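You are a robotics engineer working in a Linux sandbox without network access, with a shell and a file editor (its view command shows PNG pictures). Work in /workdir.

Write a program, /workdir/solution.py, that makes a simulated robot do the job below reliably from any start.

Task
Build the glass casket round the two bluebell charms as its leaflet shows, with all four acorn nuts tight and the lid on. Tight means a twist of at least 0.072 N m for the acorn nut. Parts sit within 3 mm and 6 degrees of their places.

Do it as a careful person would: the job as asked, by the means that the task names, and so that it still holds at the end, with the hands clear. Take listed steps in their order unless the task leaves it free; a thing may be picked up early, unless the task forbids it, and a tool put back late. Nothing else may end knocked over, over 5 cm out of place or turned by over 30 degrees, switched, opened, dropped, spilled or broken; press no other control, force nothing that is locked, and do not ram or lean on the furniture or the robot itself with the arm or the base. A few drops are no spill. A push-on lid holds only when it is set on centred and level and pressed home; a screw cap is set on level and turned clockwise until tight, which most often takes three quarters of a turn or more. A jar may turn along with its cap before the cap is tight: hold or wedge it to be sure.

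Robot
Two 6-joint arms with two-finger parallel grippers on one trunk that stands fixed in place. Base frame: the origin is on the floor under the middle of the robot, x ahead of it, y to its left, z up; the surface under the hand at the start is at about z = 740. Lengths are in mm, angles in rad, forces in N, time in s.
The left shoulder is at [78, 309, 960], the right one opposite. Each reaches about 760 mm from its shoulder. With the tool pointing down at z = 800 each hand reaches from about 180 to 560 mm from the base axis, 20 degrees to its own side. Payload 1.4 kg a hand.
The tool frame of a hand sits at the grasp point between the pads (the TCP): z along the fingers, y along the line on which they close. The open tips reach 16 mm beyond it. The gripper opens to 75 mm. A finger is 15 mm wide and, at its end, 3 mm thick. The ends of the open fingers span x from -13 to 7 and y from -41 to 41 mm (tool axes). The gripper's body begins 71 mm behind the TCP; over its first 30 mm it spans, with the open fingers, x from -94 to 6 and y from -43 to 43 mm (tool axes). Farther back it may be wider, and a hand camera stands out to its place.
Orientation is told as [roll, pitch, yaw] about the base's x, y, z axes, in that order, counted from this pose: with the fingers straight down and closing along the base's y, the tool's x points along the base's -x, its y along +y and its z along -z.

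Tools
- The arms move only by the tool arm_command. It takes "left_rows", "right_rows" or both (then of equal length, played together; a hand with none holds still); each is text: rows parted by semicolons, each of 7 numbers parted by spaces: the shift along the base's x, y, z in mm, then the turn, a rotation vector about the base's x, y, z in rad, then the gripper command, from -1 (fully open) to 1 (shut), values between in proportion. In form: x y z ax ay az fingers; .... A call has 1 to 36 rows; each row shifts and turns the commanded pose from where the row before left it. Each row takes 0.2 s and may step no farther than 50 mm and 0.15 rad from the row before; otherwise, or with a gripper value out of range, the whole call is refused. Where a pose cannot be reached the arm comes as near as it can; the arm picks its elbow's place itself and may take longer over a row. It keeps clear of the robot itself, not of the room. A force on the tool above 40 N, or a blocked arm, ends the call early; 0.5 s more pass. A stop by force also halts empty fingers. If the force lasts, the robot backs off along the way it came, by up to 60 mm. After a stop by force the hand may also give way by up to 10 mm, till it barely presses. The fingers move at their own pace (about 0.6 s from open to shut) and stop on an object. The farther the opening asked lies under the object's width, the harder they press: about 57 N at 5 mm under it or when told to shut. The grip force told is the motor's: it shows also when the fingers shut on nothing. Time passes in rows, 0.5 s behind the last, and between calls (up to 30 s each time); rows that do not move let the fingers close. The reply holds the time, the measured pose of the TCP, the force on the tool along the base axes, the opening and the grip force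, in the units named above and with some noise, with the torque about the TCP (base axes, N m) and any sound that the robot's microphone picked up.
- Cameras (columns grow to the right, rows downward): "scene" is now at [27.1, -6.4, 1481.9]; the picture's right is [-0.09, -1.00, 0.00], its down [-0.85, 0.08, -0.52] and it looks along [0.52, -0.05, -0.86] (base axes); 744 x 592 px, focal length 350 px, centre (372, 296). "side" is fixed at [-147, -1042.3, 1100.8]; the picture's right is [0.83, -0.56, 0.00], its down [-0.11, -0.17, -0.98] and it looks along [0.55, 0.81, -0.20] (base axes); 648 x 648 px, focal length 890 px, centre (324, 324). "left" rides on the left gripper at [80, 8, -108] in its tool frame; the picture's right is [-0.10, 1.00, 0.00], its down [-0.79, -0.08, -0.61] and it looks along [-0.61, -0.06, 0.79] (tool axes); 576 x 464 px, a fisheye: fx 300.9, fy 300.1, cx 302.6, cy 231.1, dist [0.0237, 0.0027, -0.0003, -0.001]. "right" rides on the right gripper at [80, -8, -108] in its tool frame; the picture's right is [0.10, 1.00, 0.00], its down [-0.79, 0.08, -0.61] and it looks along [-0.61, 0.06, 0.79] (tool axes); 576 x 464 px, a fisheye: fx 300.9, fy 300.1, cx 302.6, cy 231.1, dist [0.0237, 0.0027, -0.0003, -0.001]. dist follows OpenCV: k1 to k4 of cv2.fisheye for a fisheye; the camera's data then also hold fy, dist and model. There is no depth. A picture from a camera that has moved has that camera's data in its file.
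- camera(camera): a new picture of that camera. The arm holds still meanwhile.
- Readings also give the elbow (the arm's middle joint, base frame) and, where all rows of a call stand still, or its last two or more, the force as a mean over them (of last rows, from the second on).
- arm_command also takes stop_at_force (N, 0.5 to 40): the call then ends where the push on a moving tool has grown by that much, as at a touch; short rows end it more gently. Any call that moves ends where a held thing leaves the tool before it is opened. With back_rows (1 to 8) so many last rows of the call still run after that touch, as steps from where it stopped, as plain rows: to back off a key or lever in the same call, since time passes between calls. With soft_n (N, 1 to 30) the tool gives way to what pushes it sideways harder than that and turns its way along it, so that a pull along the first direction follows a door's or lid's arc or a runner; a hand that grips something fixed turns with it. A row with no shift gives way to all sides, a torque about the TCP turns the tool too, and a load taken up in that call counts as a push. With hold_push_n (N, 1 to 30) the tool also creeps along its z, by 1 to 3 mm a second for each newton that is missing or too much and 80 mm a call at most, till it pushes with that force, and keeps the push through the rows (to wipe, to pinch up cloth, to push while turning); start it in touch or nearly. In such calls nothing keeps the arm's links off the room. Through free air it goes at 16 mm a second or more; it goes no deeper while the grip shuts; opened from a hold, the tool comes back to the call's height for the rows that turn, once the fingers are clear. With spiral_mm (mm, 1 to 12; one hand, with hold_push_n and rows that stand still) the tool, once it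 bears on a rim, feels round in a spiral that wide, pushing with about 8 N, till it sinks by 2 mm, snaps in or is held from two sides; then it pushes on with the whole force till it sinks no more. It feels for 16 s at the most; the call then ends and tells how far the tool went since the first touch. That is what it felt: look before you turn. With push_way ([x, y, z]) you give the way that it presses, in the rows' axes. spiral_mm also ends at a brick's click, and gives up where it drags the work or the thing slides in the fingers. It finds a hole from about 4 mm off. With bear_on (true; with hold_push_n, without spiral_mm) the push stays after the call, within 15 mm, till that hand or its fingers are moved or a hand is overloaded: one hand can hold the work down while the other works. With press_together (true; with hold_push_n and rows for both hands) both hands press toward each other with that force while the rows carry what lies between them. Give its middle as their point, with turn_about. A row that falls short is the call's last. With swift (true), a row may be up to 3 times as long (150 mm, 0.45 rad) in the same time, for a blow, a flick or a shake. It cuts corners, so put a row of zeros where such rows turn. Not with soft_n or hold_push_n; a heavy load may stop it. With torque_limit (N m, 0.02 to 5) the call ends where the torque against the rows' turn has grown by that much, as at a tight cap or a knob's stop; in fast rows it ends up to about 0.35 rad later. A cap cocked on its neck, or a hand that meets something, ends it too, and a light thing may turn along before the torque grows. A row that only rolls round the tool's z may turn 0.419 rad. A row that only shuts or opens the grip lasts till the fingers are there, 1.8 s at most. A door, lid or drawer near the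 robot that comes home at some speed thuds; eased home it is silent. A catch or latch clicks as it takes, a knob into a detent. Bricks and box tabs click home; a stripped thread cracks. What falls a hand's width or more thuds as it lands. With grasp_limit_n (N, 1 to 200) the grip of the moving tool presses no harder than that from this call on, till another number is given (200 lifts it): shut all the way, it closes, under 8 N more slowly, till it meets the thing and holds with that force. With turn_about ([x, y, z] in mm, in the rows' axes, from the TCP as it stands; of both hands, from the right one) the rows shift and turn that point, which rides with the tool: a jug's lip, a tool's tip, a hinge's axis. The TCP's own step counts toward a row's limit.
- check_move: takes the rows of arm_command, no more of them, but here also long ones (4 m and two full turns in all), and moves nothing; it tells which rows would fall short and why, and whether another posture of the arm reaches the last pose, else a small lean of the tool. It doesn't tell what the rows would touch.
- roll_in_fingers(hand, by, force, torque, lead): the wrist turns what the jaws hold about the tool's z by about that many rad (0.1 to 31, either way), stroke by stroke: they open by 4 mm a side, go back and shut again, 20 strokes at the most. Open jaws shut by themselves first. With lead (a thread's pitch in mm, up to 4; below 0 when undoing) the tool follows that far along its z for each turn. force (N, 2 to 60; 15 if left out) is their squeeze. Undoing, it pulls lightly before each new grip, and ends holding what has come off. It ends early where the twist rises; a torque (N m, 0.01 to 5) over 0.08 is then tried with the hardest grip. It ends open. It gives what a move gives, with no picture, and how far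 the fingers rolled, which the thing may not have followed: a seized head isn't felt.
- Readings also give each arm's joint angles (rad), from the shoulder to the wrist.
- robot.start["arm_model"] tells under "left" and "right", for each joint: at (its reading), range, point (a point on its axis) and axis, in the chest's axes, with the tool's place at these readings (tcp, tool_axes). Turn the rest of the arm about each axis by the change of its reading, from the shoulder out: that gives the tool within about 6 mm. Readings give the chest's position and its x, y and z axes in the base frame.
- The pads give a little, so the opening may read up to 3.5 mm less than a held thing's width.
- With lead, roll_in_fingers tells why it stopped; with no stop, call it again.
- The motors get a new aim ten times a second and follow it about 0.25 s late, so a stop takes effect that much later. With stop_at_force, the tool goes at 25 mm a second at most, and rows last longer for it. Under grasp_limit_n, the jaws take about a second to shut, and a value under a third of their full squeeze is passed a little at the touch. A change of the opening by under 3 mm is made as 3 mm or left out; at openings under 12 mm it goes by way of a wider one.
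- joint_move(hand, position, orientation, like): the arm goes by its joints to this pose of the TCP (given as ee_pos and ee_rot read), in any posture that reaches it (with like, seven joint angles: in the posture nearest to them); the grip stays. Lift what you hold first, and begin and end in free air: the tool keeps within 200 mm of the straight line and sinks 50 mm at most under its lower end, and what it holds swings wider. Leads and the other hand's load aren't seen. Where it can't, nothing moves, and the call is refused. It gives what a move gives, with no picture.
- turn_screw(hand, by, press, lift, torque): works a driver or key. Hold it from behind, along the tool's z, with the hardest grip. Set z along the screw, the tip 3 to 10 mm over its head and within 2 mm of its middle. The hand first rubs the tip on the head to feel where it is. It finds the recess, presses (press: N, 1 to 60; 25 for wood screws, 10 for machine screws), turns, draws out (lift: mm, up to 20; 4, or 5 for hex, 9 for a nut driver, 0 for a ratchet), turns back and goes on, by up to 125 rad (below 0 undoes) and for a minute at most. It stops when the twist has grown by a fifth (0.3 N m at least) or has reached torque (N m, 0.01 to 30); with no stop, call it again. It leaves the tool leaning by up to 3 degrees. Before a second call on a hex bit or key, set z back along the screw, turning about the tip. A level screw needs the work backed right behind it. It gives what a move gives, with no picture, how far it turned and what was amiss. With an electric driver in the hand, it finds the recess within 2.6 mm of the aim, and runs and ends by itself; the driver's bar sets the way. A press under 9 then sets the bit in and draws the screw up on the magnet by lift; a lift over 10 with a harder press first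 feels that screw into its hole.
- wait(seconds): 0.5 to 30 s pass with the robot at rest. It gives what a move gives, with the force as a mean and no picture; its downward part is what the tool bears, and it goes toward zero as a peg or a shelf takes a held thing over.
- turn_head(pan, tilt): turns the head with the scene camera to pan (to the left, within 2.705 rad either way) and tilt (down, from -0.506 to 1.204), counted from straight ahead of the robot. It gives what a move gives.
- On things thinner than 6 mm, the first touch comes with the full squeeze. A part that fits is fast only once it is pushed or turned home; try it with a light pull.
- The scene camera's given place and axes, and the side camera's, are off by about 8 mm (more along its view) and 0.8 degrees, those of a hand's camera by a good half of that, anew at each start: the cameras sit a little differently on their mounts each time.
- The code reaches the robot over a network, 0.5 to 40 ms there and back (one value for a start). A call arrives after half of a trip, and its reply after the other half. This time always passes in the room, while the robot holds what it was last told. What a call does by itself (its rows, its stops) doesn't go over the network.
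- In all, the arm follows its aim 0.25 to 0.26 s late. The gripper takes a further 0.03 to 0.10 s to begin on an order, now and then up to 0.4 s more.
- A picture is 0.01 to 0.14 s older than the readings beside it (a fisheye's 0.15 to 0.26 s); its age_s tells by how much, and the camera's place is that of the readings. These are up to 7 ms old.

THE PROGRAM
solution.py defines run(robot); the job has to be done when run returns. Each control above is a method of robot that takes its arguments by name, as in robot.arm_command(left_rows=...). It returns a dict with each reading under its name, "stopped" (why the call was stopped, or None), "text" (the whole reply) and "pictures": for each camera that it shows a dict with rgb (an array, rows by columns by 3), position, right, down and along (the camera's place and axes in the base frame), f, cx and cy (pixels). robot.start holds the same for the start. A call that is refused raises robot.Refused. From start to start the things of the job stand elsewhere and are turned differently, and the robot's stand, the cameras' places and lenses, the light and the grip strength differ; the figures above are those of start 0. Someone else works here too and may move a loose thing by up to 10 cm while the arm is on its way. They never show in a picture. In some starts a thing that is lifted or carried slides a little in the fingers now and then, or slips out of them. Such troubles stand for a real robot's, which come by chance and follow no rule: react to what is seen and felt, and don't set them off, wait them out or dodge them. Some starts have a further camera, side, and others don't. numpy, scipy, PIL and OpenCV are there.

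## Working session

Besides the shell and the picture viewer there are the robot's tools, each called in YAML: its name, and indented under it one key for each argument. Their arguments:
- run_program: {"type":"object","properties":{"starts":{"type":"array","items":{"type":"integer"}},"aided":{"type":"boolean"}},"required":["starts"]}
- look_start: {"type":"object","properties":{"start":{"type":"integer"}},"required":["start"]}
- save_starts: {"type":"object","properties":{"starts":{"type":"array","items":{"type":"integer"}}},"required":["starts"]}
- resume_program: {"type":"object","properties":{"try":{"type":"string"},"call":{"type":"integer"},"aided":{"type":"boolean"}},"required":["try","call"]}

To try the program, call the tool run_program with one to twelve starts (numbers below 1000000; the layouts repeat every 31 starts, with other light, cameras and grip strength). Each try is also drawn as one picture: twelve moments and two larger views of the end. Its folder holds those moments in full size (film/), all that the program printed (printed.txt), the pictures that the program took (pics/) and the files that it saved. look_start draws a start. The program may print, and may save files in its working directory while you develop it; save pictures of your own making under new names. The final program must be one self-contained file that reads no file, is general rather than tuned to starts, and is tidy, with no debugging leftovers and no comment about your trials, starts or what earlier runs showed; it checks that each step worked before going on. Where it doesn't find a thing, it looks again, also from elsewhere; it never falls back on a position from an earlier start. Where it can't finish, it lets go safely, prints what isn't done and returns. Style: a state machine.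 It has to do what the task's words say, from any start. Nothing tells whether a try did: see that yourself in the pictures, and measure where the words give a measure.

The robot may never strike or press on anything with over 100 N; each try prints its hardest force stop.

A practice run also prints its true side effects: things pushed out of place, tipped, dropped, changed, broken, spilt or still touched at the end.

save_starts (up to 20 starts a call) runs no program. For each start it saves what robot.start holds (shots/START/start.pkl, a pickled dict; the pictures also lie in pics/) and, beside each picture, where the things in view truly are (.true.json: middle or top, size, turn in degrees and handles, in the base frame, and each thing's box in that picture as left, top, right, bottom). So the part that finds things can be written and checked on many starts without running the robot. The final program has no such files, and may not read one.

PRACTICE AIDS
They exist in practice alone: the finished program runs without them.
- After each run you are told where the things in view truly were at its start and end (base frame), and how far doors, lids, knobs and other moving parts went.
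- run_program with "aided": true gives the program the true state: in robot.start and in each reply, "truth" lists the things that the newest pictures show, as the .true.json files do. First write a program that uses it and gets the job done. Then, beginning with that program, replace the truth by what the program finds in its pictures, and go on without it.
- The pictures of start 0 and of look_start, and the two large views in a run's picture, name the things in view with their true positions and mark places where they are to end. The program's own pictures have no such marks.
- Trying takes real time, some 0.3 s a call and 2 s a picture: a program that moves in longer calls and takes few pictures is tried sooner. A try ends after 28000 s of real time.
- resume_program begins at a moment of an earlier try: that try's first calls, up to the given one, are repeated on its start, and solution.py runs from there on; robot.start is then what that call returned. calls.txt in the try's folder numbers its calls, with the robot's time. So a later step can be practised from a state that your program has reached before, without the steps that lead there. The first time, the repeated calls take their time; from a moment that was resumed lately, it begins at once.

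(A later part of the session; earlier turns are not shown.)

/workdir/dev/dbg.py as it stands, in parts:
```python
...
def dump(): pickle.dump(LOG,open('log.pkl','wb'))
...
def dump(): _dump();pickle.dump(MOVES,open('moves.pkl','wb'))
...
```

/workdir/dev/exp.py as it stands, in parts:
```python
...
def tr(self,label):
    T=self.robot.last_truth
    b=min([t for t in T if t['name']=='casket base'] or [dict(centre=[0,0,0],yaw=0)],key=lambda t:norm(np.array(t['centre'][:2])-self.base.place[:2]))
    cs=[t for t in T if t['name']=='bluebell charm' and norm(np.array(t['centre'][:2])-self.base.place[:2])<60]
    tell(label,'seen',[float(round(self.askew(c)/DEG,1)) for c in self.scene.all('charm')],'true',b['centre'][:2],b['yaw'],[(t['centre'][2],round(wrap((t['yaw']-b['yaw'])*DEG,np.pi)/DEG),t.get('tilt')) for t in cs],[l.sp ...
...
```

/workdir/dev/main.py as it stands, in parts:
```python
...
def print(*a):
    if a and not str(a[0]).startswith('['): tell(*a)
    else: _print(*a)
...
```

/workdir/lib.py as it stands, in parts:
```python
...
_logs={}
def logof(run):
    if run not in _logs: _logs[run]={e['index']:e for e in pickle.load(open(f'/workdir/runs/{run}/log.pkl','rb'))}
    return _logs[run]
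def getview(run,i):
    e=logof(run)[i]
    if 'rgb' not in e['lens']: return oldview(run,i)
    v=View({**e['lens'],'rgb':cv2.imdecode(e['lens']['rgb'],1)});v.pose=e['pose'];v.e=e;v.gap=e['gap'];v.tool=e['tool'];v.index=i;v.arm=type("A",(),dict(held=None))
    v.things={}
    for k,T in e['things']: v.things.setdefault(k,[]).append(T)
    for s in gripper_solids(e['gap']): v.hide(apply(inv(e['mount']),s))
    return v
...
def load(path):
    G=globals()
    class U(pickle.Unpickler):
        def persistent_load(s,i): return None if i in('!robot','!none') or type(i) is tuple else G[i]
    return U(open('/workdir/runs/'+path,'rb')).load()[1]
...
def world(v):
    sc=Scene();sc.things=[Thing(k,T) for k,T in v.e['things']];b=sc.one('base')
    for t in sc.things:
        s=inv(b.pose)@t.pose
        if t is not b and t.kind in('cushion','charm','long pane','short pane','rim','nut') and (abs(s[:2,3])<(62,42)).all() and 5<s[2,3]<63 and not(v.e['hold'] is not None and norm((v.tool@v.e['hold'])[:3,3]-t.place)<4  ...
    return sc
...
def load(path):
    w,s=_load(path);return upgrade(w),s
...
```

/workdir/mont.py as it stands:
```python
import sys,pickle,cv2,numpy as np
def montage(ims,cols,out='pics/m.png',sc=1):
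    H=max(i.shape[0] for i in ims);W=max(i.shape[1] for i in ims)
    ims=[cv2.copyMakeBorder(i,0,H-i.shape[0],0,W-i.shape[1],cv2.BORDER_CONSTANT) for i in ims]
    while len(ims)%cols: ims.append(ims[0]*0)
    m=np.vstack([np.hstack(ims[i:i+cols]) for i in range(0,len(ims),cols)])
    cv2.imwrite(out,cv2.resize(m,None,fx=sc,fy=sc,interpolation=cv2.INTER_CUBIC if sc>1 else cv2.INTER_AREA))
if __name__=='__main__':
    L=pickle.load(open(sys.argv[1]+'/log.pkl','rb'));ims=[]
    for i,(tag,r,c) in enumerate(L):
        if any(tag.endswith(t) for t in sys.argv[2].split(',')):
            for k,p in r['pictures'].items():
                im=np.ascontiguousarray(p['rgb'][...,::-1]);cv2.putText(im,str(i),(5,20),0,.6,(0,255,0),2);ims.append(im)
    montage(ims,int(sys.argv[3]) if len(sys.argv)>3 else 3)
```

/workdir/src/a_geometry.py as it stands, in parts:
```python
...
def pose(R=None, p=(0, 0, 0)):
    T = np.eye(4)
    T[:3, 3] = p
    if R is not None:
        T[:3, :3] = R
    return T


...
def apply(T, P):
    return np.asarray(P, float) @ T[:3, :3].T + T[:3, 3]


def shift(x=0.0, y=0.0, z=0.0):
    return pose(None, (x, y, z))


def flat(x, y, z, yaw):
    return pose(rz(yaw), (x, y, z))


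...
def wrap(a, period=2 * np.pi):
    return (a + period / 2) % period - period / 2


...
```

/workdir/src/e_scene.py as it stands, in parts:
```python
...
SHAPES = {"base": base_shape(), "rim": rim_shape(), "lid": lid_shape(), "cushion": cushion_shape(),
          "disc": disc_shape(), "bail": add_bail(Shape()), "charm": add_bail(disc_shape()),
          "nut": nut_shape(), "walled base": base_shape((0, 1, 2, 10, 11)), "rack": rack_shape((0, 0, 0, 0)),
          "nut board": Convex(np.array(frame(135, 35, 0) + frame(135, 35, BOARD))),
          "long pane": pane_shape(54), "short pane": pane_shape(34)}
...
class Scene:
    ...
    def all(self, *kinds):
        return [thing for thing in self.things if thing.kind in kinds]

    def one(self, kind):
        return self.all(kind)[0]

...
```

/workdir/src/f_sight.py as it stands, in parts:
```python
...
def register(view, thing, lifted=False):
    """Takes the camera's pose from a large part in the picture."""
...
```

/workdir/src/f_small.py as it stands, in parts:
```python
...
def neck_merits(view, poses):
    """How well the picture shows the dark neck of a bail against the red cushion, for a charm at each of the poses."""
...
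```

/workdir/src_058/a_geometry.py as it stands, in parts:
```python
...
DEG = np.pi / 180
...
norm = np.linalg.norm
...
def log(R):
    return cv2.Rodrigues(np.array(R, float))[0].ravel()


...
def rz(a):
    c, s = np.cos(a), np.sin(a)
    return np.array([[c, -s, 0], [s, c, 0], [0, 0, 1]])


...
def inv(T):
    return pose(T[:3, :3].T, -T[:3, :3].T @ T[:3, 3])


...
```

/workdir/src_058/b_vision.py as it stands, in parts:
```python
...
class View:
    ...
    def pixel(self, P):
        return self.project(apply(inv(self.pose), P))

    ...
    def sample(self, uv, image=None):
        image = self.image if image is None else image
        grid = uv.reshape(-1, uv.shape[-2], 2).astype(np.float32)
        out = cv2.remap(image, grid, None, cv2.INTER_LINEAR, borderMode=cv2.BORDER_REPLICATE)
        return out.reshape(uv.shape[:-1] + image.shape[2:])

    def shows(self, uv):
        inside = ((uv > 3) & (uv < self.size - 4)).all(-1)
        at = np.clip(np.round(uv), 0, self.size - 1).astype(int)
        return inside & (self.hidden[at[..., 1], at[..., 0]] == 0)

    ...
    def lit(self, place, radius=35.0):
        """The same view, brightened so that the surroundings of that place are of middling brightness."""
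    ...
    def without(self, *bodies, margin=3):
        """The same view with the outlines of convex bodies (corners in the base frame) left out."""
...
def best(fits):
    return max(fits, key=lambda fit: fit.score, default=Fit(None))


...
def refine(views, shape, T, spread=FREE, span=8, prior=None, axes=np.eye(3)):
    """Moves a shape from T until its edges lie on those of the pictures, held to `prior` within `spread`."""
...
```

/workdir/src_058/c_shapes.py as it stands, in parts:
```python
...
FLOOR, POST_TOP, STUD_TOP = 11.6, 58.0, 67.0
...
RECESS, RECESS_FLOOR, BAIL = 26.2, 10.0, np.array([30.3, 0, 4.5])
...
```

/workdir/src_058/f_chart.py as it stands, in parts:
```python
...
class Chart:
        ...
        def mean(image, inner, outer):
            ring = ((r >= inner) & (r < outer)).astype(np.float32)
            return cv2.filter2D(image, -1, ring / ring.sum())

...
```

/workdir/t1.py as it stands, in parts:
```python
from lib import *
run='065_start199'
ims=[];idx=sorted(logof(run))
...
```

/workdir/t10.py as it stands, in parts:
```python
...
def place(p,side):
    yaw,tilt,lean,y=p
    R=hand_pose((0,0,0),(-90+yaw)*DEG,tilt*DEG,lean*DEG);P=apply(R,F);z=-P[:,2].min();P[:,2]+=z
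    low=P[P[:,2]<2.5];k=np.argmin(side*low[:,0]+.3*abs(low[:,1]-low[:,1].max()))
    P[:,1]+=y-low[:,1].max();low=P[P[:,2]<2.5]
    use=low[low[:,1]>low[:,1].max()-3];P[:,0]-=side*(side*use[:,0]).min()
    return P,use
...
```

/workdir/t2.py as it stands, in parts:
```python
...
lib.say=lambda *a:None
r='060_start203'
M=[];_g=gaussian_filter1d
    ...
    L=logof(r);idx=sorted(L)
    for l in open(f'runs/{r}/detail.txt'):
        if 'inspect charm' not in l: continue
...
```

View /workdir/pics/m.png

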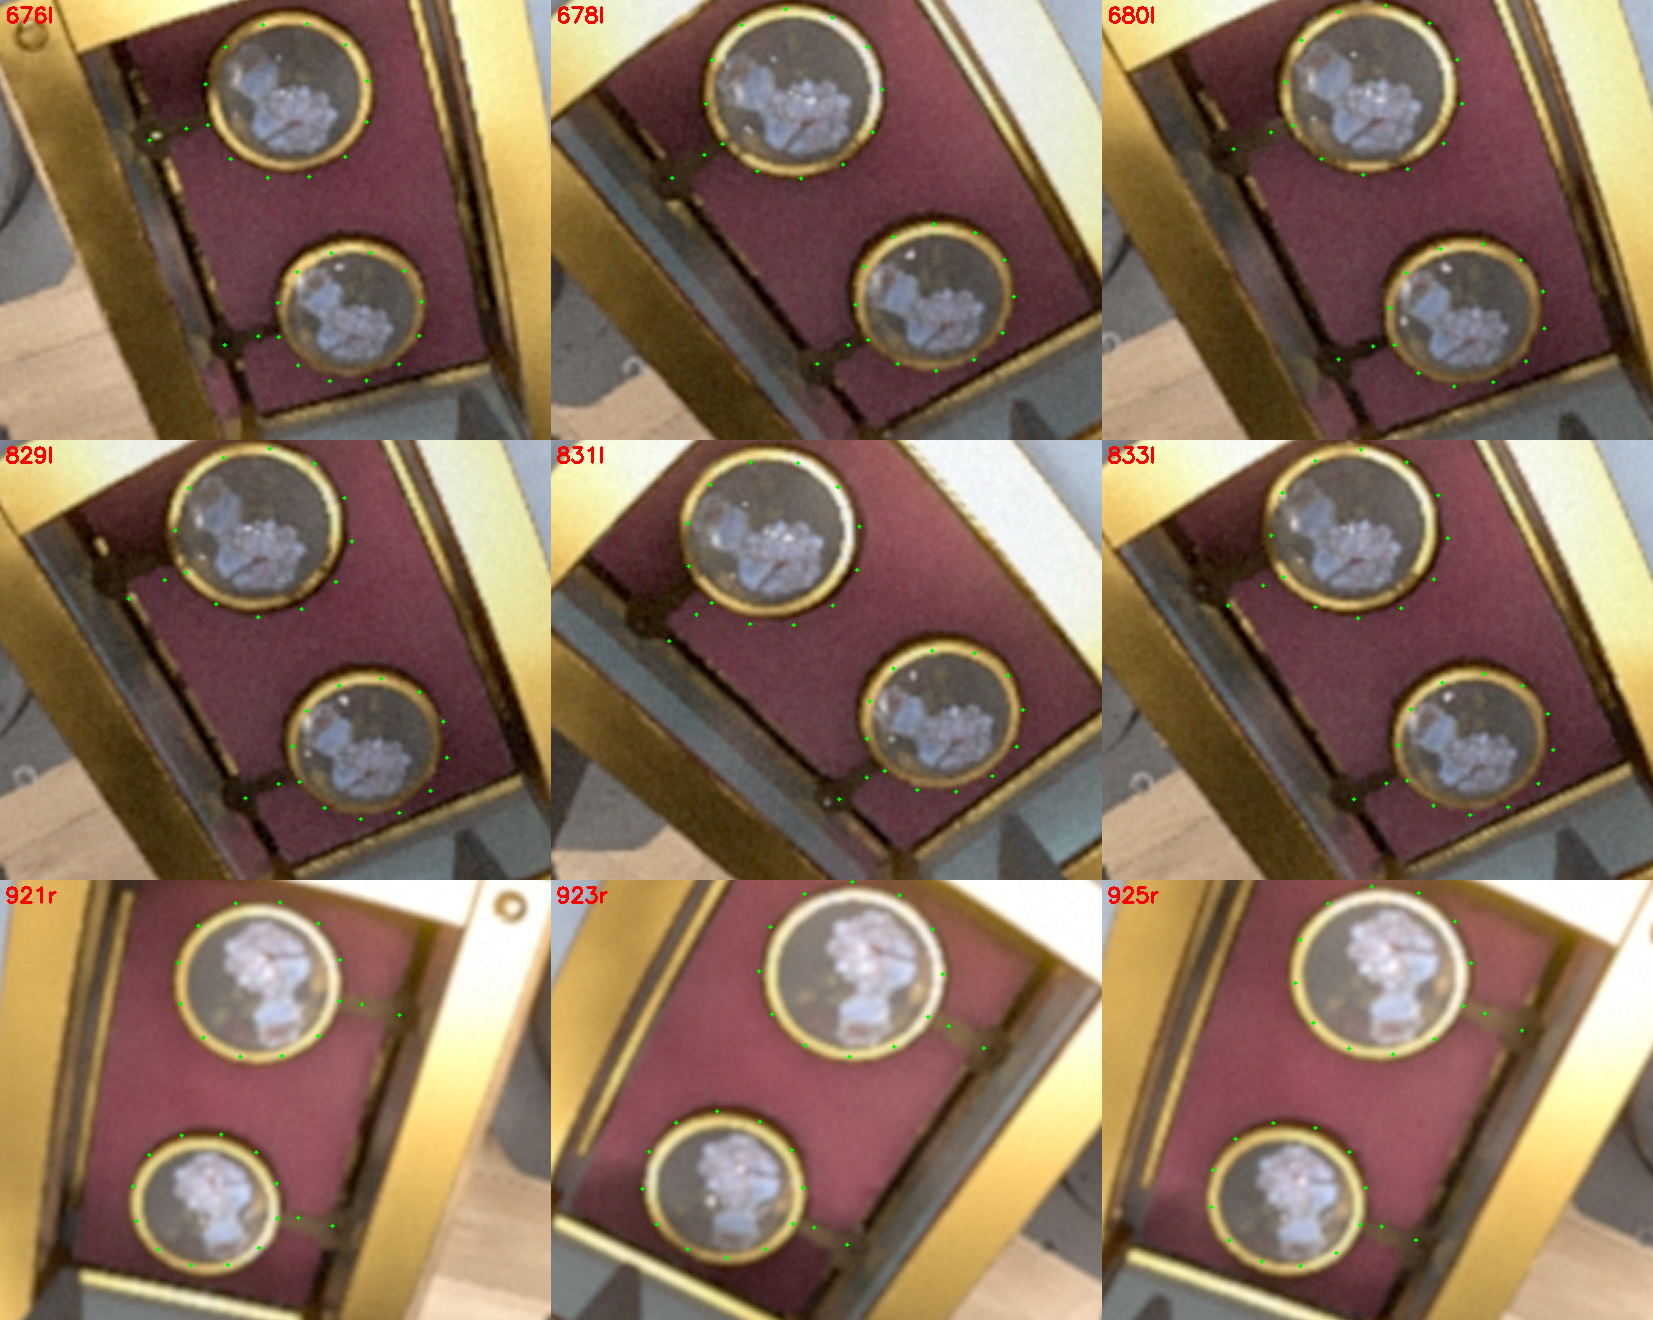

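```bash
cd /workdir && export OMP_NUM_THREADS=1 && cat > t5.py <<'EOF'
from lib import *
import lib
lib.say=lambda *a:None
D=[]
for r in('060_start203','062_start199','063_start199','065_start199'):
    L=logof(r);idx=sorted(L);cs=sorted({int(l[1:l.index(']')]) for l in open(f'runs/{r}/detail.txt') if '   bail' in l})
    for c in cs:
        ii=[i for i in idx if i<=c][-3:];vs=[getview(r,i) for i in ii];sc=world(vs[-1]);b=sc.one('base')
        for v in vs: register(v,b)
        tr=L[ii[-1]]['truth'];tb=[t for t in tr if t['name']=='casket base'][0]
        out=[]
        for ch in sc.all('charm'):
            t=min([t for t in tr if t['name']=='bluebell charm'],key=lambda t:norm(np.array(t['centre'][:2])-ch.place[:2]))
            out.append((ch,wrap((t['yaw']-tb['yaw'])*DEG,np.pi)/DEG))
        for v in vs: v.e=v.e['arm'];v.arm=None;v.maps=None;v.picture=None
        D.append((r[:3],c,vs,b,out))
    lib._logs.clear()
import io
class P(pickle.Pickler):
    def persistent_id(s,o):
        if isinstance(o,type) and vars(lib).get(o.__name__) is o: return o.__name__
for d in D:
    for v in d[2]: v.image=None
P(open('lookins.pkl','wb')).dump(D);print(len(D))
EOF
python3 t5.py; cat > t6.py <<'EOF'
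from lib import *
import lib
lib.say=lambda *a:None
class U(pickle.Unpickler):
    def persistent_load(s,i): return vars(lib)[i]
D=U(open('lookins.pkl','rb')).load()
turns=np.array([pose(rz(a)) for a in np.arange(45,135,.5)*DEG])
def angle(ms): return 45+.5*gaussian_filter1d(ms,3,mode='nearest').argmax()-90
def ringfit(v,T):
    g=np.arange(-4,4.01,.25);a=np.arange(48)*np.pi/24;u=np.c_[np.cos(a),np.sin(a),0*a]
    C=np.array([(x,y,7.75) for x in g for y in g])
    def y(r):
        uv=v.pixel(apply(T,C[:,None]+r*u));c=np.log(v.sample(uv)+8);return c[...,1]-.5*c[...,2],v.shows(uv)
    (m,s),(i,_),(o,_)=y(15.8),y(13.2),y(18.6)
    k=(np.clip(m-np.maximum(i,o),-.3,.3)*s).mean(1).argmax()
    return T@shift(*C[k,:2])
R=[]
for r,c,vs,b,out in D:
    for v in vs: v.image=cv2.GaussianBlur(v.rgb.astype(np.float32),(0,0),.6)
    bodies=b.bodies(1)+[body for part in b.parts if part.kind in('rim','nut') for body in part.bodies()]
    for ch,ty in out:
        s=b.parts[ch];way=np.sign(s[1,0]);ws=[v.lit(ch.place).without(*bodies,margin=1) for v in vs]
        T=b.pose@flat(np.sign(s[0,3])*RECESS,0,FLOOR+RECESS_FLOOR,np.pi*(way<0))
        A=[];B=[];sc=[];Cc=[]
        for w in ws:
            f=best(refine([w],SHAPES['disc'],T@shift(x,y),(1.5,1.5,.01,.001,.001,.001),3) for x in(-2.4,-1.2,0,1.2,2.4) for y in(-1.2,1.2))
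            A.append(neck_merits(w,f.pose@turns));sc.append(f.score)
            G=ringfit(w,T);B.append(neck_merits(w,G@turns))
            Cc.append(neck_merits(w,refine([w],SHAPES['disc'],G,(1,1,.01,.001,.001,.001),2).pose@turns))
        row=[angle(sum(A))-ty,angle(sum(B))-ty,angle(sum(Cc))-ty];near=(inv(b.pose)@vs[0].pose)[0,3]*s[0,3]>0
        R.append(row+[near])
        if max(map(abs,row))>2.4: print(r,c,vs[0].e[0],'near' if near else 'far ',round(ty),np.array(row),np.array([angle(a)-ty for a in A]),np.array(sc))
    for v in vs: v.image=None
R=np.array(R);print(len(R))
for n in(0,1): print(n,np.sqrt((R[R[:,3]==n,:3]**2).mean(0)),abs(R[R[:,3]==n,:3]).max(0))
EOF
time python3 t6.py
```

```text
41
060 1850 l near -2 [-3.5 -2.  -1.5] [-4.5 -2.5 -3.5] [0.49 0.51 0.46]
062 674 l near 13 [ 2.5 -1.  -1. ] [-0.5  4.5  3. ] [0.54 0.43 0.45]
062 710 l near -36 [0.5 3.  3. ] [18.  1.  1.] [0.31 0.57 0.49]
062 750 l near -36 [1.5 2.5 1.5] [-1.   2.   1.5] [0.58 0.58 0.55]
062 780 l near -36 [2.5 2.5 2.5] [0.  2.  3.5] [0.6  0.56 0.49]
063 613 l near -2 [-3.5 -1.5 -0.5] [-5.  -0.5 -5. ] [0.5  0.46 0.46]
063 619 l near -2 [-1.5 -2.5 -1.5] [-3.  -0.5 -1.5] [0.47 0.49 0.52]
065 801 r near 0 [-4.  0.  0.] [-5.5 -0.5 -4.5] [0.36 0.46 0.39]
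065 801 r far  0 [-4.  -2.5 -2.5] [-3. -3. -7.] [0.53 0.53 0.32]
065 833 l near -7 [-2.5 -2.  -1.5] [-4.5 -2.  -0.5] [0.49 0.6  0.47]
065 951 l near -3 [-3. -1. -1.] [-1.5 -4.  -3.5] [0.65 0.47 0.49]
82
0 [1.02 1.01 0.84] [4.  2.5 2.5]
1 [1.64 1.48 1.18] [4. 3. 3.]
real	0m17.098s
user	0m16.200s
sys	0m0.151s
```

```bash
cd /workdir && cat src/f_small.py && cat t6.py
```

```text
# ---------------------------------------------------------------- finding charms and nuts from close by

def span_of(view, place, mm):
    return int(mm * view.focal[0] / norm(place - view.pose[:3, 3])) + 2


def levels_at(scene, place, margin):
    """The heights at which a small thing may lie within that margin of a place, lowest first."""
    tops = [(TABLE, -np.inf)]
    for thing in scene.all(*PLATES):
        corner = thing.solids[0, 1] - (0, 0, 1.5 * (thing.kind == "cushion"))
        tops.append((thing.place[2] + corner[2], (abs(apply(inv(thing.pose), place)[:2]) - corner[:2]).max()))
    floor = max(top for top, outside in tops if outside < -margin)
    return sorted(top for top, outside in tops if outside < margin and top >= floor)


def bail_merit(view, T):
    """How well the picture shows a dark bail where a charm at pose T would have it."""
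    points = edge_pixels(view, SHAPES["bail"], T)[0]
    if len(points) < 4:
        return 0.0
    core = np.c_[np.minimum(points[:, 0], BAIL[0]), 0 * points[:, 0], points[:, 2]]
    inside, outside = (view.sample(view.pixel(apply(T, core + (points - core) * k))[None])[0] for k in (0.45, 1.7))
    darker = np.log((outside[:, 1:].sum(1) + 8) / (inside[:, 1:].sum(1) + 8))
    return np.clip(darker, -0.2, 0.45).sum() / 20


def fit_charm(scene, views, place, spread):
    """A charm lying near that place, level or leaning on something. The last view counts most."""
    views, levels = [view.lit(place) for view in views], levels_at(scene, place, spread + 6)
    view, disc = views[-1], SHAPES["disc"]
    guesses = [flat(*place[:2], z, 0) for z in levels]
    level = best(refine([view], disc, T, RESTING, 4) for T in slide(view, disc, guesses, span_of(view, place, spread), True))
    if level.pose is None:
        return level
    middle, leaning = apply(level.pose, (0, 0, 5)), []
    for a in np.arange(8) * np.pi / 4:
        start = pose(rot(rz(a)[:, 0] * 20 * DEG), view.on_level(view.pixel(middle), levels[0] + 11)) @ shift(z=-5)
        leaning.append(refine(views, disc, start, (20, 20, 1, 0.1, 0.1, 0.01), 6))
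    leaning = best(fit for fit in leaning if 6 * DEG < slant(fit.pose) < 40 * DEG)
    rival = np.mean([refine([v], disc, level.pose, RESTING, 4).score for v in views])
    fit, free = (leaning, (20, 20, 0.2, 0.004, 0.004, 0.1)) if leaning.score > rival + 0.02 else (level, RESTING)
    turns = [fit.pose @ pose(rz(a)) for a in np.arange(0, 360, 3) * DEG]
    merits = [np.mean([bail_merit(v, T) for v in views]) for T in turns]
    fit = refine([view], SHAPES["charm"], turns[np.argmax(merits)], free, 3)
    fit.bail = max(merits)
    return fit


def neck_merits(view, poses):
    """How well the picture shows the dark neck of a bail against the red cushion, for a charm at each of the poses."""
    spots = np.array([[(r, y, BAIL[2]) for r in np.linspace(20, 25, 5)] for y in (-4.6, -3.6, -0.8, 0, 0.8, 3.6, 4.6)])
    uv = view.pixel(np.array([apply(T, spots) for T in poses]))
    red = np.log(view.sample(uv) + 8) @ (1, -0.65, 0)
    duller = np.minimum(red[:, :2].mean(1), red[:, 5:].mean(1)) - red[:, 2:5].mean(1)
    return (np.clip(duller, -0.3, 1) * view.shows(uv).all(1)).mean(1)


def fit_on_cushion(views, charm, base, level=False):
    """A charm in the casket: first its disc, then its bail, whichever way that points. It scores 0 if the bail is not seen."""
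    bodies = base.bodies(1) + [body for part in base.parts if part.kind in ("rim", "nut") for body in part.bodies()]
    views = [view.lit(charm.place).without(*bodies, margin=1) for view in views]
    if level:
        starts, spread = [flat(*charm.place[:2], base.place[2] + FLOOR + RECESS_FLOOR, 0)], (2, 2, 0.3, 0.005, 0.005, 0.001)
    else:
        starts, spread = [charm.pose] + slide(views[0], SHAPES["disc"], [charm.pose], 16, True), (3, 3, 2, 0.05, 0.05, 0.001)
    fit = best(refine(views, SHAPES["disc"], T, spread, 6) for T in starts)
    turns, merits = [pose(rz(a)) for a in np.arange(0, 360, 0.5) * DEG], 0
    for view in views:
        own = refine([view], SHAPES["disc"], fit.pose, (1.5, 1.5, 0.01, 0.001, 0.001, 0.001), 3)
        merits += neck_merits(view, (fit.pose if own.score < 0.18 else own.pose) @ turns)
    merits = gaussian_filter1d(merits, 3, mode="wrap")
    fit.pose = fit.pose @ turns[merits.argmax()]
    say('   bail', fit.score, merits.max(), show(inv(base.pose) @ fit.pose))
    fit.score *= merits.max() > 0.08
    return fit


def lying(place, yaw, level):
    """Pose of a nut that lies with its middle at that place and its dome toward yaw."""
    return pose(rz(yaw) @ ry(np.pi / 2), (*place[:2], level + 6.45)) @ shift(z=-NUT_MIDDLE)


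NUT_MIDDLE = 7.0


def outline_match(view, T, span):
    """Slides a nut's outline over the brass in the picture. Gives the match and the shift in pixels."""
    outline = cv2.convexHull(view.pixel(apply(T, SHAPES["nut"].skin)).astype(np.float32))[:, 0]
    corner, size = np.floor(outline.min(0)) - 4, np.ptp(outline, axis=0).astype(int) + 10
    fine = np.zeros(4 * size[::-1], np.uint8)
    cv2.fillConvexPoly(fine, np.round(((outline - corner + 0.5) * 4 - 0.5) * 8).astype(np.int32), 255, shift=3)
    inside = cv2.resize(fine, size, interpolation=cv2.INTER_AREA).astype(np.float32) / 255
    around = cv2.dilate(inside, cv2.getStructuringElement(cv2.MORPH_ELLIPSE, (7, 7))) - inside
    grid = np.dstack(np.meshgrid(*(corner[i] - span + np.arange(size[i] + 2 * span) for i in (0, 1))))
    yellow, shown = view.sample(grid)[..., 0], view.shows(grid)
    full = max(np.sort((yellow * shown).ravel())[-int(0.35 * inside.sum()) - 1], 34)
    brass = np.clip((yellow / full - 0.62) / 0.22, -1, 1) * shown
    match = cv2.matchTemplate(brass.astype(np.float32), inside - 0.7 * around, cv2.TM_CCORR) / (inside + 0.7 * around).sum()
    away = norm(np.indices(match.shape) - span, axis=0) / span
    y, x = np.unravel_index((match - 0.1 * away ** 2 - (away > 1)).argmax(), match.shape)
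    return match[y, x], np.array([x, y]) - span


def hole_merit(view, T):
    """Where the flat end of a nut at pose T faces the camera: whether its dark hole is there."""
    shown = np.clip((unit(T[:3, 3] - view.pose[:3, 3]) @ T[:3, 2] - 0.1) / 0.3, 0, 1)
    spots = [(x, y, 0.8) for x in (-1, 0, 1) for y in (-1, 0, 1)] + list(SHAPES["nut"].skin[40:160:4] * (0.6, 0.6, 1))
    light = view.sample(view.pixel(apply(T, spots))[None])[0].sum(1)
    return shown * np.clip((0.55 - np.sort(light[:9])[2] / (np.percentile(light[9:], 75) + 1)) / 0.2, -1, 1)


def stands(thing):
    return thing.kind == "nut" and slant(thing.pose) < 0.5


def fit_nut(scene, views, place, spread, upright):
    """A nut near that place, in a few views; the last one gives the pose. `upright` tells what to expect."""
    brass, fits = [view.brass() for view in views], []
    for level in levels_at(scene, place, spread + 6):
        for T in [flat(*place[:2], level, 0)] + [lying(place, yaw, level) for yaw in np.arange(16) * np.pi / 8]:
            middle, poses, score = apply(T, (0, 0, NUT_MIDDLE)), [], 0
            for view, yellow in zip(views, brass):
                match, move = outline_match(yellow, T, span_of(view, middle, spread))
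                poses.append(shift(*(view.on_level(view.pixel(middle) + move, middle[2]) - middle)) @ T)
                score += (match + 0.1 * hole_merit(view, poses[-1])) / len(views)
            borne = level == levels_at(scene, apply(poses[-1], (0, 0, NUT_MIDDLE)), 3)[-1]
            fits.append((score - 0.15 * (not borne), poses))
    finer = []
    for score, poses in sorted(fits, key=lambda fit: -fit[0] - (upright and slant(fit[1][0]) < 0.5))[:6]:
        free = (20, 20, 0.02, 0.002, 0.002, 0.002 if slant(poses[0]) < 0.5 else 0.12)
        parts = [refine([view], SHAPES["nut"], T, free, 3) for view, T in zip(brass, poses)]
        score += np.mean([part.score + 0.1 * hole_merit(view, part.pose) for view, part in zip(views, parts)])
        apart = between(parts[0].pose @ shift(z=NUT_MIDDLE), parts[-1].pose @ shift(z=NUT_MIDDLE))
        score -= 0.04 * max(norm(apart[:3]) - 1.5, 0) + 0.3 * max(abs(apart[5]) - 0.1, 0)
        finer.append(Fit(parts[-1].pose, score - 0.1 * ((slant(poses[0]) < 0.5) != upright)))
    return best(finer)
from lib import *
import lib
lib.say=lambda *a:None
class U(pickle.Unpickler):
    def persistent_load(s,i): return vars(lib)[i]
D=U(open('lookins.pkl','rb')).load()
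turns=np.array([pose(rz(a)) for a in np.arange(45,135,.5)*DEG])
def angle(ms): return 45+.5*gaussian_filter1d(ms,3,mode='nearest').argmax()-90
def ringfit(v,T):
    g=np.arange(-4,4.01,.25);a=np.arange(48)*np.pi/24;u=np.c_[np.cos(a),np.sin(a),0*a]
    C=np.array([(x,y,7.75) for x in g for y in g])
    def y(r):
        uv=v.pixel(apply(T,C[:,None]+r*u));c=np.log(v.sample(uv)+8);return c[...,1]-.5*c[...,2],v.shows(uv)
    (m,s),(i,_),(o,_)=y(15.8),y(13.2),y(18.6)
    k=(np.clip(m-np.maximum(i,o),-.3,.3)*s).mean(1).argmax()
    return T@shift(*C[k,:2])
R=[]
for r,c,vs,b,out in D:
    for v in vs: v.image=cv2.GaussianBlur(v.rgb.astype(np.float32),(0,0),.6)
    bodies=b.bodies(1)+[body for part in b.parts if part.kind in('rim','nut') for body in part.bodies()]
    for ch,ty in out:
        s=b.parts[ch];way=np.sign(s[1,0]);ws=[v.lit(ch.place).without(*bodies,margin=1) for v in vs]
        T=b.pose@flat(np.sign(s[0,3])*RECESS,0,FLOOR+RECESS_FLOOR,np.pi*(way<0))
        A=[];B=[];sc=[];Cc=[]
        for w in ws:
            f=best(refine([w],SHAPES['disc'],T@shift(x,y),(1.5,1.5,.01,.001,.001,.001),3) for x in(-2.4,-1.2,0,1.2,2.4) for y in(-1.2,1.2))
            A.append(neck_merits(w,f.pose@turns));sc.append(f.score)
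            G=ringfit(w,T);B.append(neck_merits(w,G@turns))
            Cc.append(neck_merits(w,refine([w],SHAPES['disc'],G,(1,1,.01,.001,.001,.001),2).pose@turns))
        row=[angle(sum(A))-ty,angle(sum(B))-ty,angle(sum(Cc))-ty];near=(inv(b.pose)@vs[0].pose)[0,3]*s[0,3]>0
        R.append(row+[near])
        if max(map(abs,row))>2.4: print(r,c,vs[0].e[0],'near' if near else 'far ',round(ty),np.array(row),np.array([angle(a)-ty for a in A]),np.array(sc))
    for v in vs: v.image=None
R=np.array(R);print(len(R))
for n in(0,1): print(n,np.sqrt((R[R[:,3]==n,:3]**2).mean(0)),abs(R[R[:,3]==n,:3]).max(0))
```

```bash
cd /workdir && cat src/j_square.py && cat t2.py && cat dev/exp.py && cat final.py
```

```text
# ---------------------------------------------------------------- charms that have turned in their recesses

ASTRIDE, BAIL_RADIUS, FINGER_BACK = 21, 4.9, 14.5


class Squarer(Fastener):
    """Turns a charm in the built casket: the hand goes astride the rim, and its inner finger pushes the bail sideways."""

    def askew(self, charm):
        return wrap(heading(self.base.parts[charm]) - np.pi / 2, np.pi)

    def look_in(self, arm):
        """Looks through the rim how the charms lie, from the side that their bails point away from."""
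        charms, views, arm.grip = self.scene.all("charm"), [], -1.0
        necks = np.mean([apply(charm.pose, (20, 0, BAIL[2])) for charm in charms], axis=0)
        toward = wrap(heading(charms[0].pose) - arm.azimuth(necks))
        for aside in (1.3, 1.0, 0.7):
            arm.travel(arm.viewpoint(necks, toward - aside * np.sign(toward), distance=70))
            views.append(arm.look())
            self.find_casket(views[-1])
        for view in views:
            register(view, self.base)
        for charm in charms:
            fit = fit_on_cushion(views, charm, self.base, level=True)
            if fit.score < 0.18:
                raise Trouble("a charm is not seen through the rim")
            self.base.parts[charm] = inv(self.base.pose) @ fit.pose
        self.base.put(self.base.pose)

    def beside_bail(self, charm, side, turn, gap=0.0, height=0.0):
        """Pose of the hand with its inner finger that far beside a bail at that turn: toward the casket's end for `side` 1."""
        seat = self.base.parts[charm]
        end, way = np.sign(seat[0, 3]), np.sign(seat[1, 0])
        ring = abs(seat[0, 3] - way * BAIL[0] * np.sin(turn))
        front = min(ring + side * (BAIL_RADIUS + gap) + FINGER_BACK * (side > 0), 53)
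        T = hand_pose((0, 0, 0), np.pi * (end > 0), -6 * DEG, -4 * DEG * end * way)
        corner = TIP_CORNERS[0] + (0, end * way * ASTRIDE / 2, 0)
        return self.base.pose @ shift(end * front, way * 31, FLOOR + 13.6) @ T @ shift(*-corner) @ shift(z=-height)

    def push_bail(self, charm, turn):
        """Pushes a charm's bail until it has that turn. Gives the arm that did it."""
        seat, now = self.base.parts[charm], self.askew(charm)
        side = np.sign((turn - now) * seat[0, 3] * seat[1, 0])
        start = lambda height: self.beside_bail(charm, side, now, 3, height)
        arm = min(self.arms, key=lambda arm: reach_cost(arm, start(0), 60))
        arm.grip = 1 - ASTRIDE / 37.5
        arm.travel(start(72))
        arm.regain_aim()
        for height in (62, 46):
            self.find_casket(arm.look())
            arm.settle(start(height), (1, 1, 2.5), 0.7 * DEG)
        self.base.anchor = None
        for height in (30, 12, 0):
            arm.glide(start(height), pace=6, hold=1)
            arm.settle(start(height), (0.8, 0.8, 0.8 + height / 10), 0.7 * DEG, 4)
        goal = self.beside_bail(charm, side, turn)
        along = -side * np.sign(seat[0, 3]) * self.base.pose[:3, 0]
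        say('   beside', side, dif(start(0), arm.pose), arm.push, arm.force)
        arm.relax(1)
        for _ in range(10 if arm.pose[2, 3] - goal[2, 3] < 3 else 0):
            miss = (goal - arm.pose)[:3, 3]
            if miss @ along < 0.4:
                break
            arm.nudge(0.7 * miss + 0.2 * along, pace=3, hold=1)
        say('   pushed', dif(goal, arm.pose), arm.push, arm.force)
        arm.nudge(-5 * along, pace=3, hold=0)
        arm.glide(shift(*-2 * along) @ goal @ shift(z=-75), pace=6, hold=0)
        return arm
from lib import *
import lib
lib.say=lambda *a:None
r='060_start203'
M=[];_g=gaussian_filter1d
def g(*a,**k):
    m=_g(*a,**k);M.append(m.max());return m
lib.gaussian_filter1d=g
for t in (-7,0,7,14): print(show(bail_pinch(flat(26.2,-.7,21.6,-np.pi/2),t*DEG)),show(bail_pinch(flat(-26.2,.7,21.6,np.pi/2),t*DEG)))
for ii in((643,645,648),(1840,1842,1844),(1846,1848,1850),(1870,1872,1874)):
    vs=[getview(r,i) for i in ii];sc=world(vs[-1]);b=sc.one('base')
    for v in vs: register(v,b)
    for ch in sc.all('charm'): f=fit_on_cushion(vs,ch,b,True);print(ii,show(inv(b.pose)@f.pose),round(f.score,2),round(M[-1],2))
rows=[]
for r in sys.argv[1:]:
    L=logof(r);idx=sorted(L)
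    for l in open(f'runs/{r}/detail.txt'):
        if 'inspect charm' not in l: continue
        c=int(l[1:l.index(']')]);ii=[i for i in idx if i<=c][-2:]
        vs=[getview(r,i) for i in ii];sc=world(vs[-1]);b=sc.one('base')
        tr=L[ii[-1]]['truth'];tb=[t for t in tr if t['name']=='casket base']
        if not tb: continue
        B=flat(*tb[0]['centre'][:2],740,tb[0]['yaw']*DEG);B=min([B,B@pose(rz(np.pi))],key=lambda A:abs(between(A,b.pose)[5]))
        try:
            for v in vs: register(v,b)
        except Lost: continue
        for ch,s in b.parts.items():
            if ch.kind!='charm': continue
            tc=[t for t in tr if t['name']=='bluebell charm' and norm((apply(inv(B),t['centre'])-apply(s,(0,0,0)))[:2])<16]
            if not tc: continue
            f=fit_on_cushion(vs,ch,b);S=inv(b.pose)@f.pose
            e=wrap(heading(S)-(tc[0]['yaw']*DEG+np.pi/2-heading(B)),np.pi)/DEG
            rows.append((e,f.score,M[-1],tc[0]['tilt'],slant(S)/DEG,S[2,3]-21.6))
            if abs(e)>1.7 or tc[0]['tilt']>1 or slant(S)>2.5*DEG or abs(S[2,3]-21.6)>1.1 or M[-1]<.3: print(r[-3:],c,np.array(rows[-1]))
    lib._logs.clear()
R=np.array(rows);R=R[R[:,3]<2];print(len(R));print(np.percentile(abs(R),[0,10,50,90,100],0))
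_sq=Builder.square_charms
def tr(self,label):
    T=self.robot.last_truth
    b=min([t for t in T if t['name']=='casket base'] or [dict(centre=[0,0,0],yaw=0)],key=lambda t:norm(np.array(t['centre'][:2])-self.base.place[:2]))
    cs=[t for t in T if t['name']=='bluebell charm' and norm(np.array(t['centre'][:2])-self.base.place[:2])<60]
    tell(label,'seen',[float(round(self.askew(c)/DEG,1)) for c in self.scene.all('charm')],'true',b['centre'][:2],b['yaw'],[(t['centre'][2],round(wrap((t['yaw']-b['yaw'])*DEG,np.pi)/DEG),t.get('tilt')) for t in cs],[l.split('] ',1)[1].strip() for l in DETAIL[-8:] if ' beside' in l or ' pushed' in l])
def square_charms(self):
  try:
    arm=self.nearest_arm(self.base.place)
    self.look_in(arm);tr(self,'start')
    a,b=self.scene.all('charm')
    _li=Squarer.look_in
    def li(s,arm): _li(s,arm);tr(s,'look')
    Squarer.look_in=li
    for l in(8,-8):
        for c in(a,b):
            tell('skew',l);arm=self.push_bail(c,l*DEG);self.look_in(arm)
        self.squarings=2
        _sq(self)
  except Exception: tell(traceback.format_exc()[-500:])
  return None
Builder.square_charms=square_charms
import glob,re
src=''.join(open(f).read() for f in sorted(glob.glob('/workdir/src/*.py')))
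out=''.join(l for l in src.splitlines(True) if not l.lstrip().startswith('say('))
assert 'say(' not in out
compile(out,'solution.py','exec')
open('/workdir/solution.py','w').write(out if out.endswith('\n') else out+'\n')
print(len(out.splitlines()),'lines')
```

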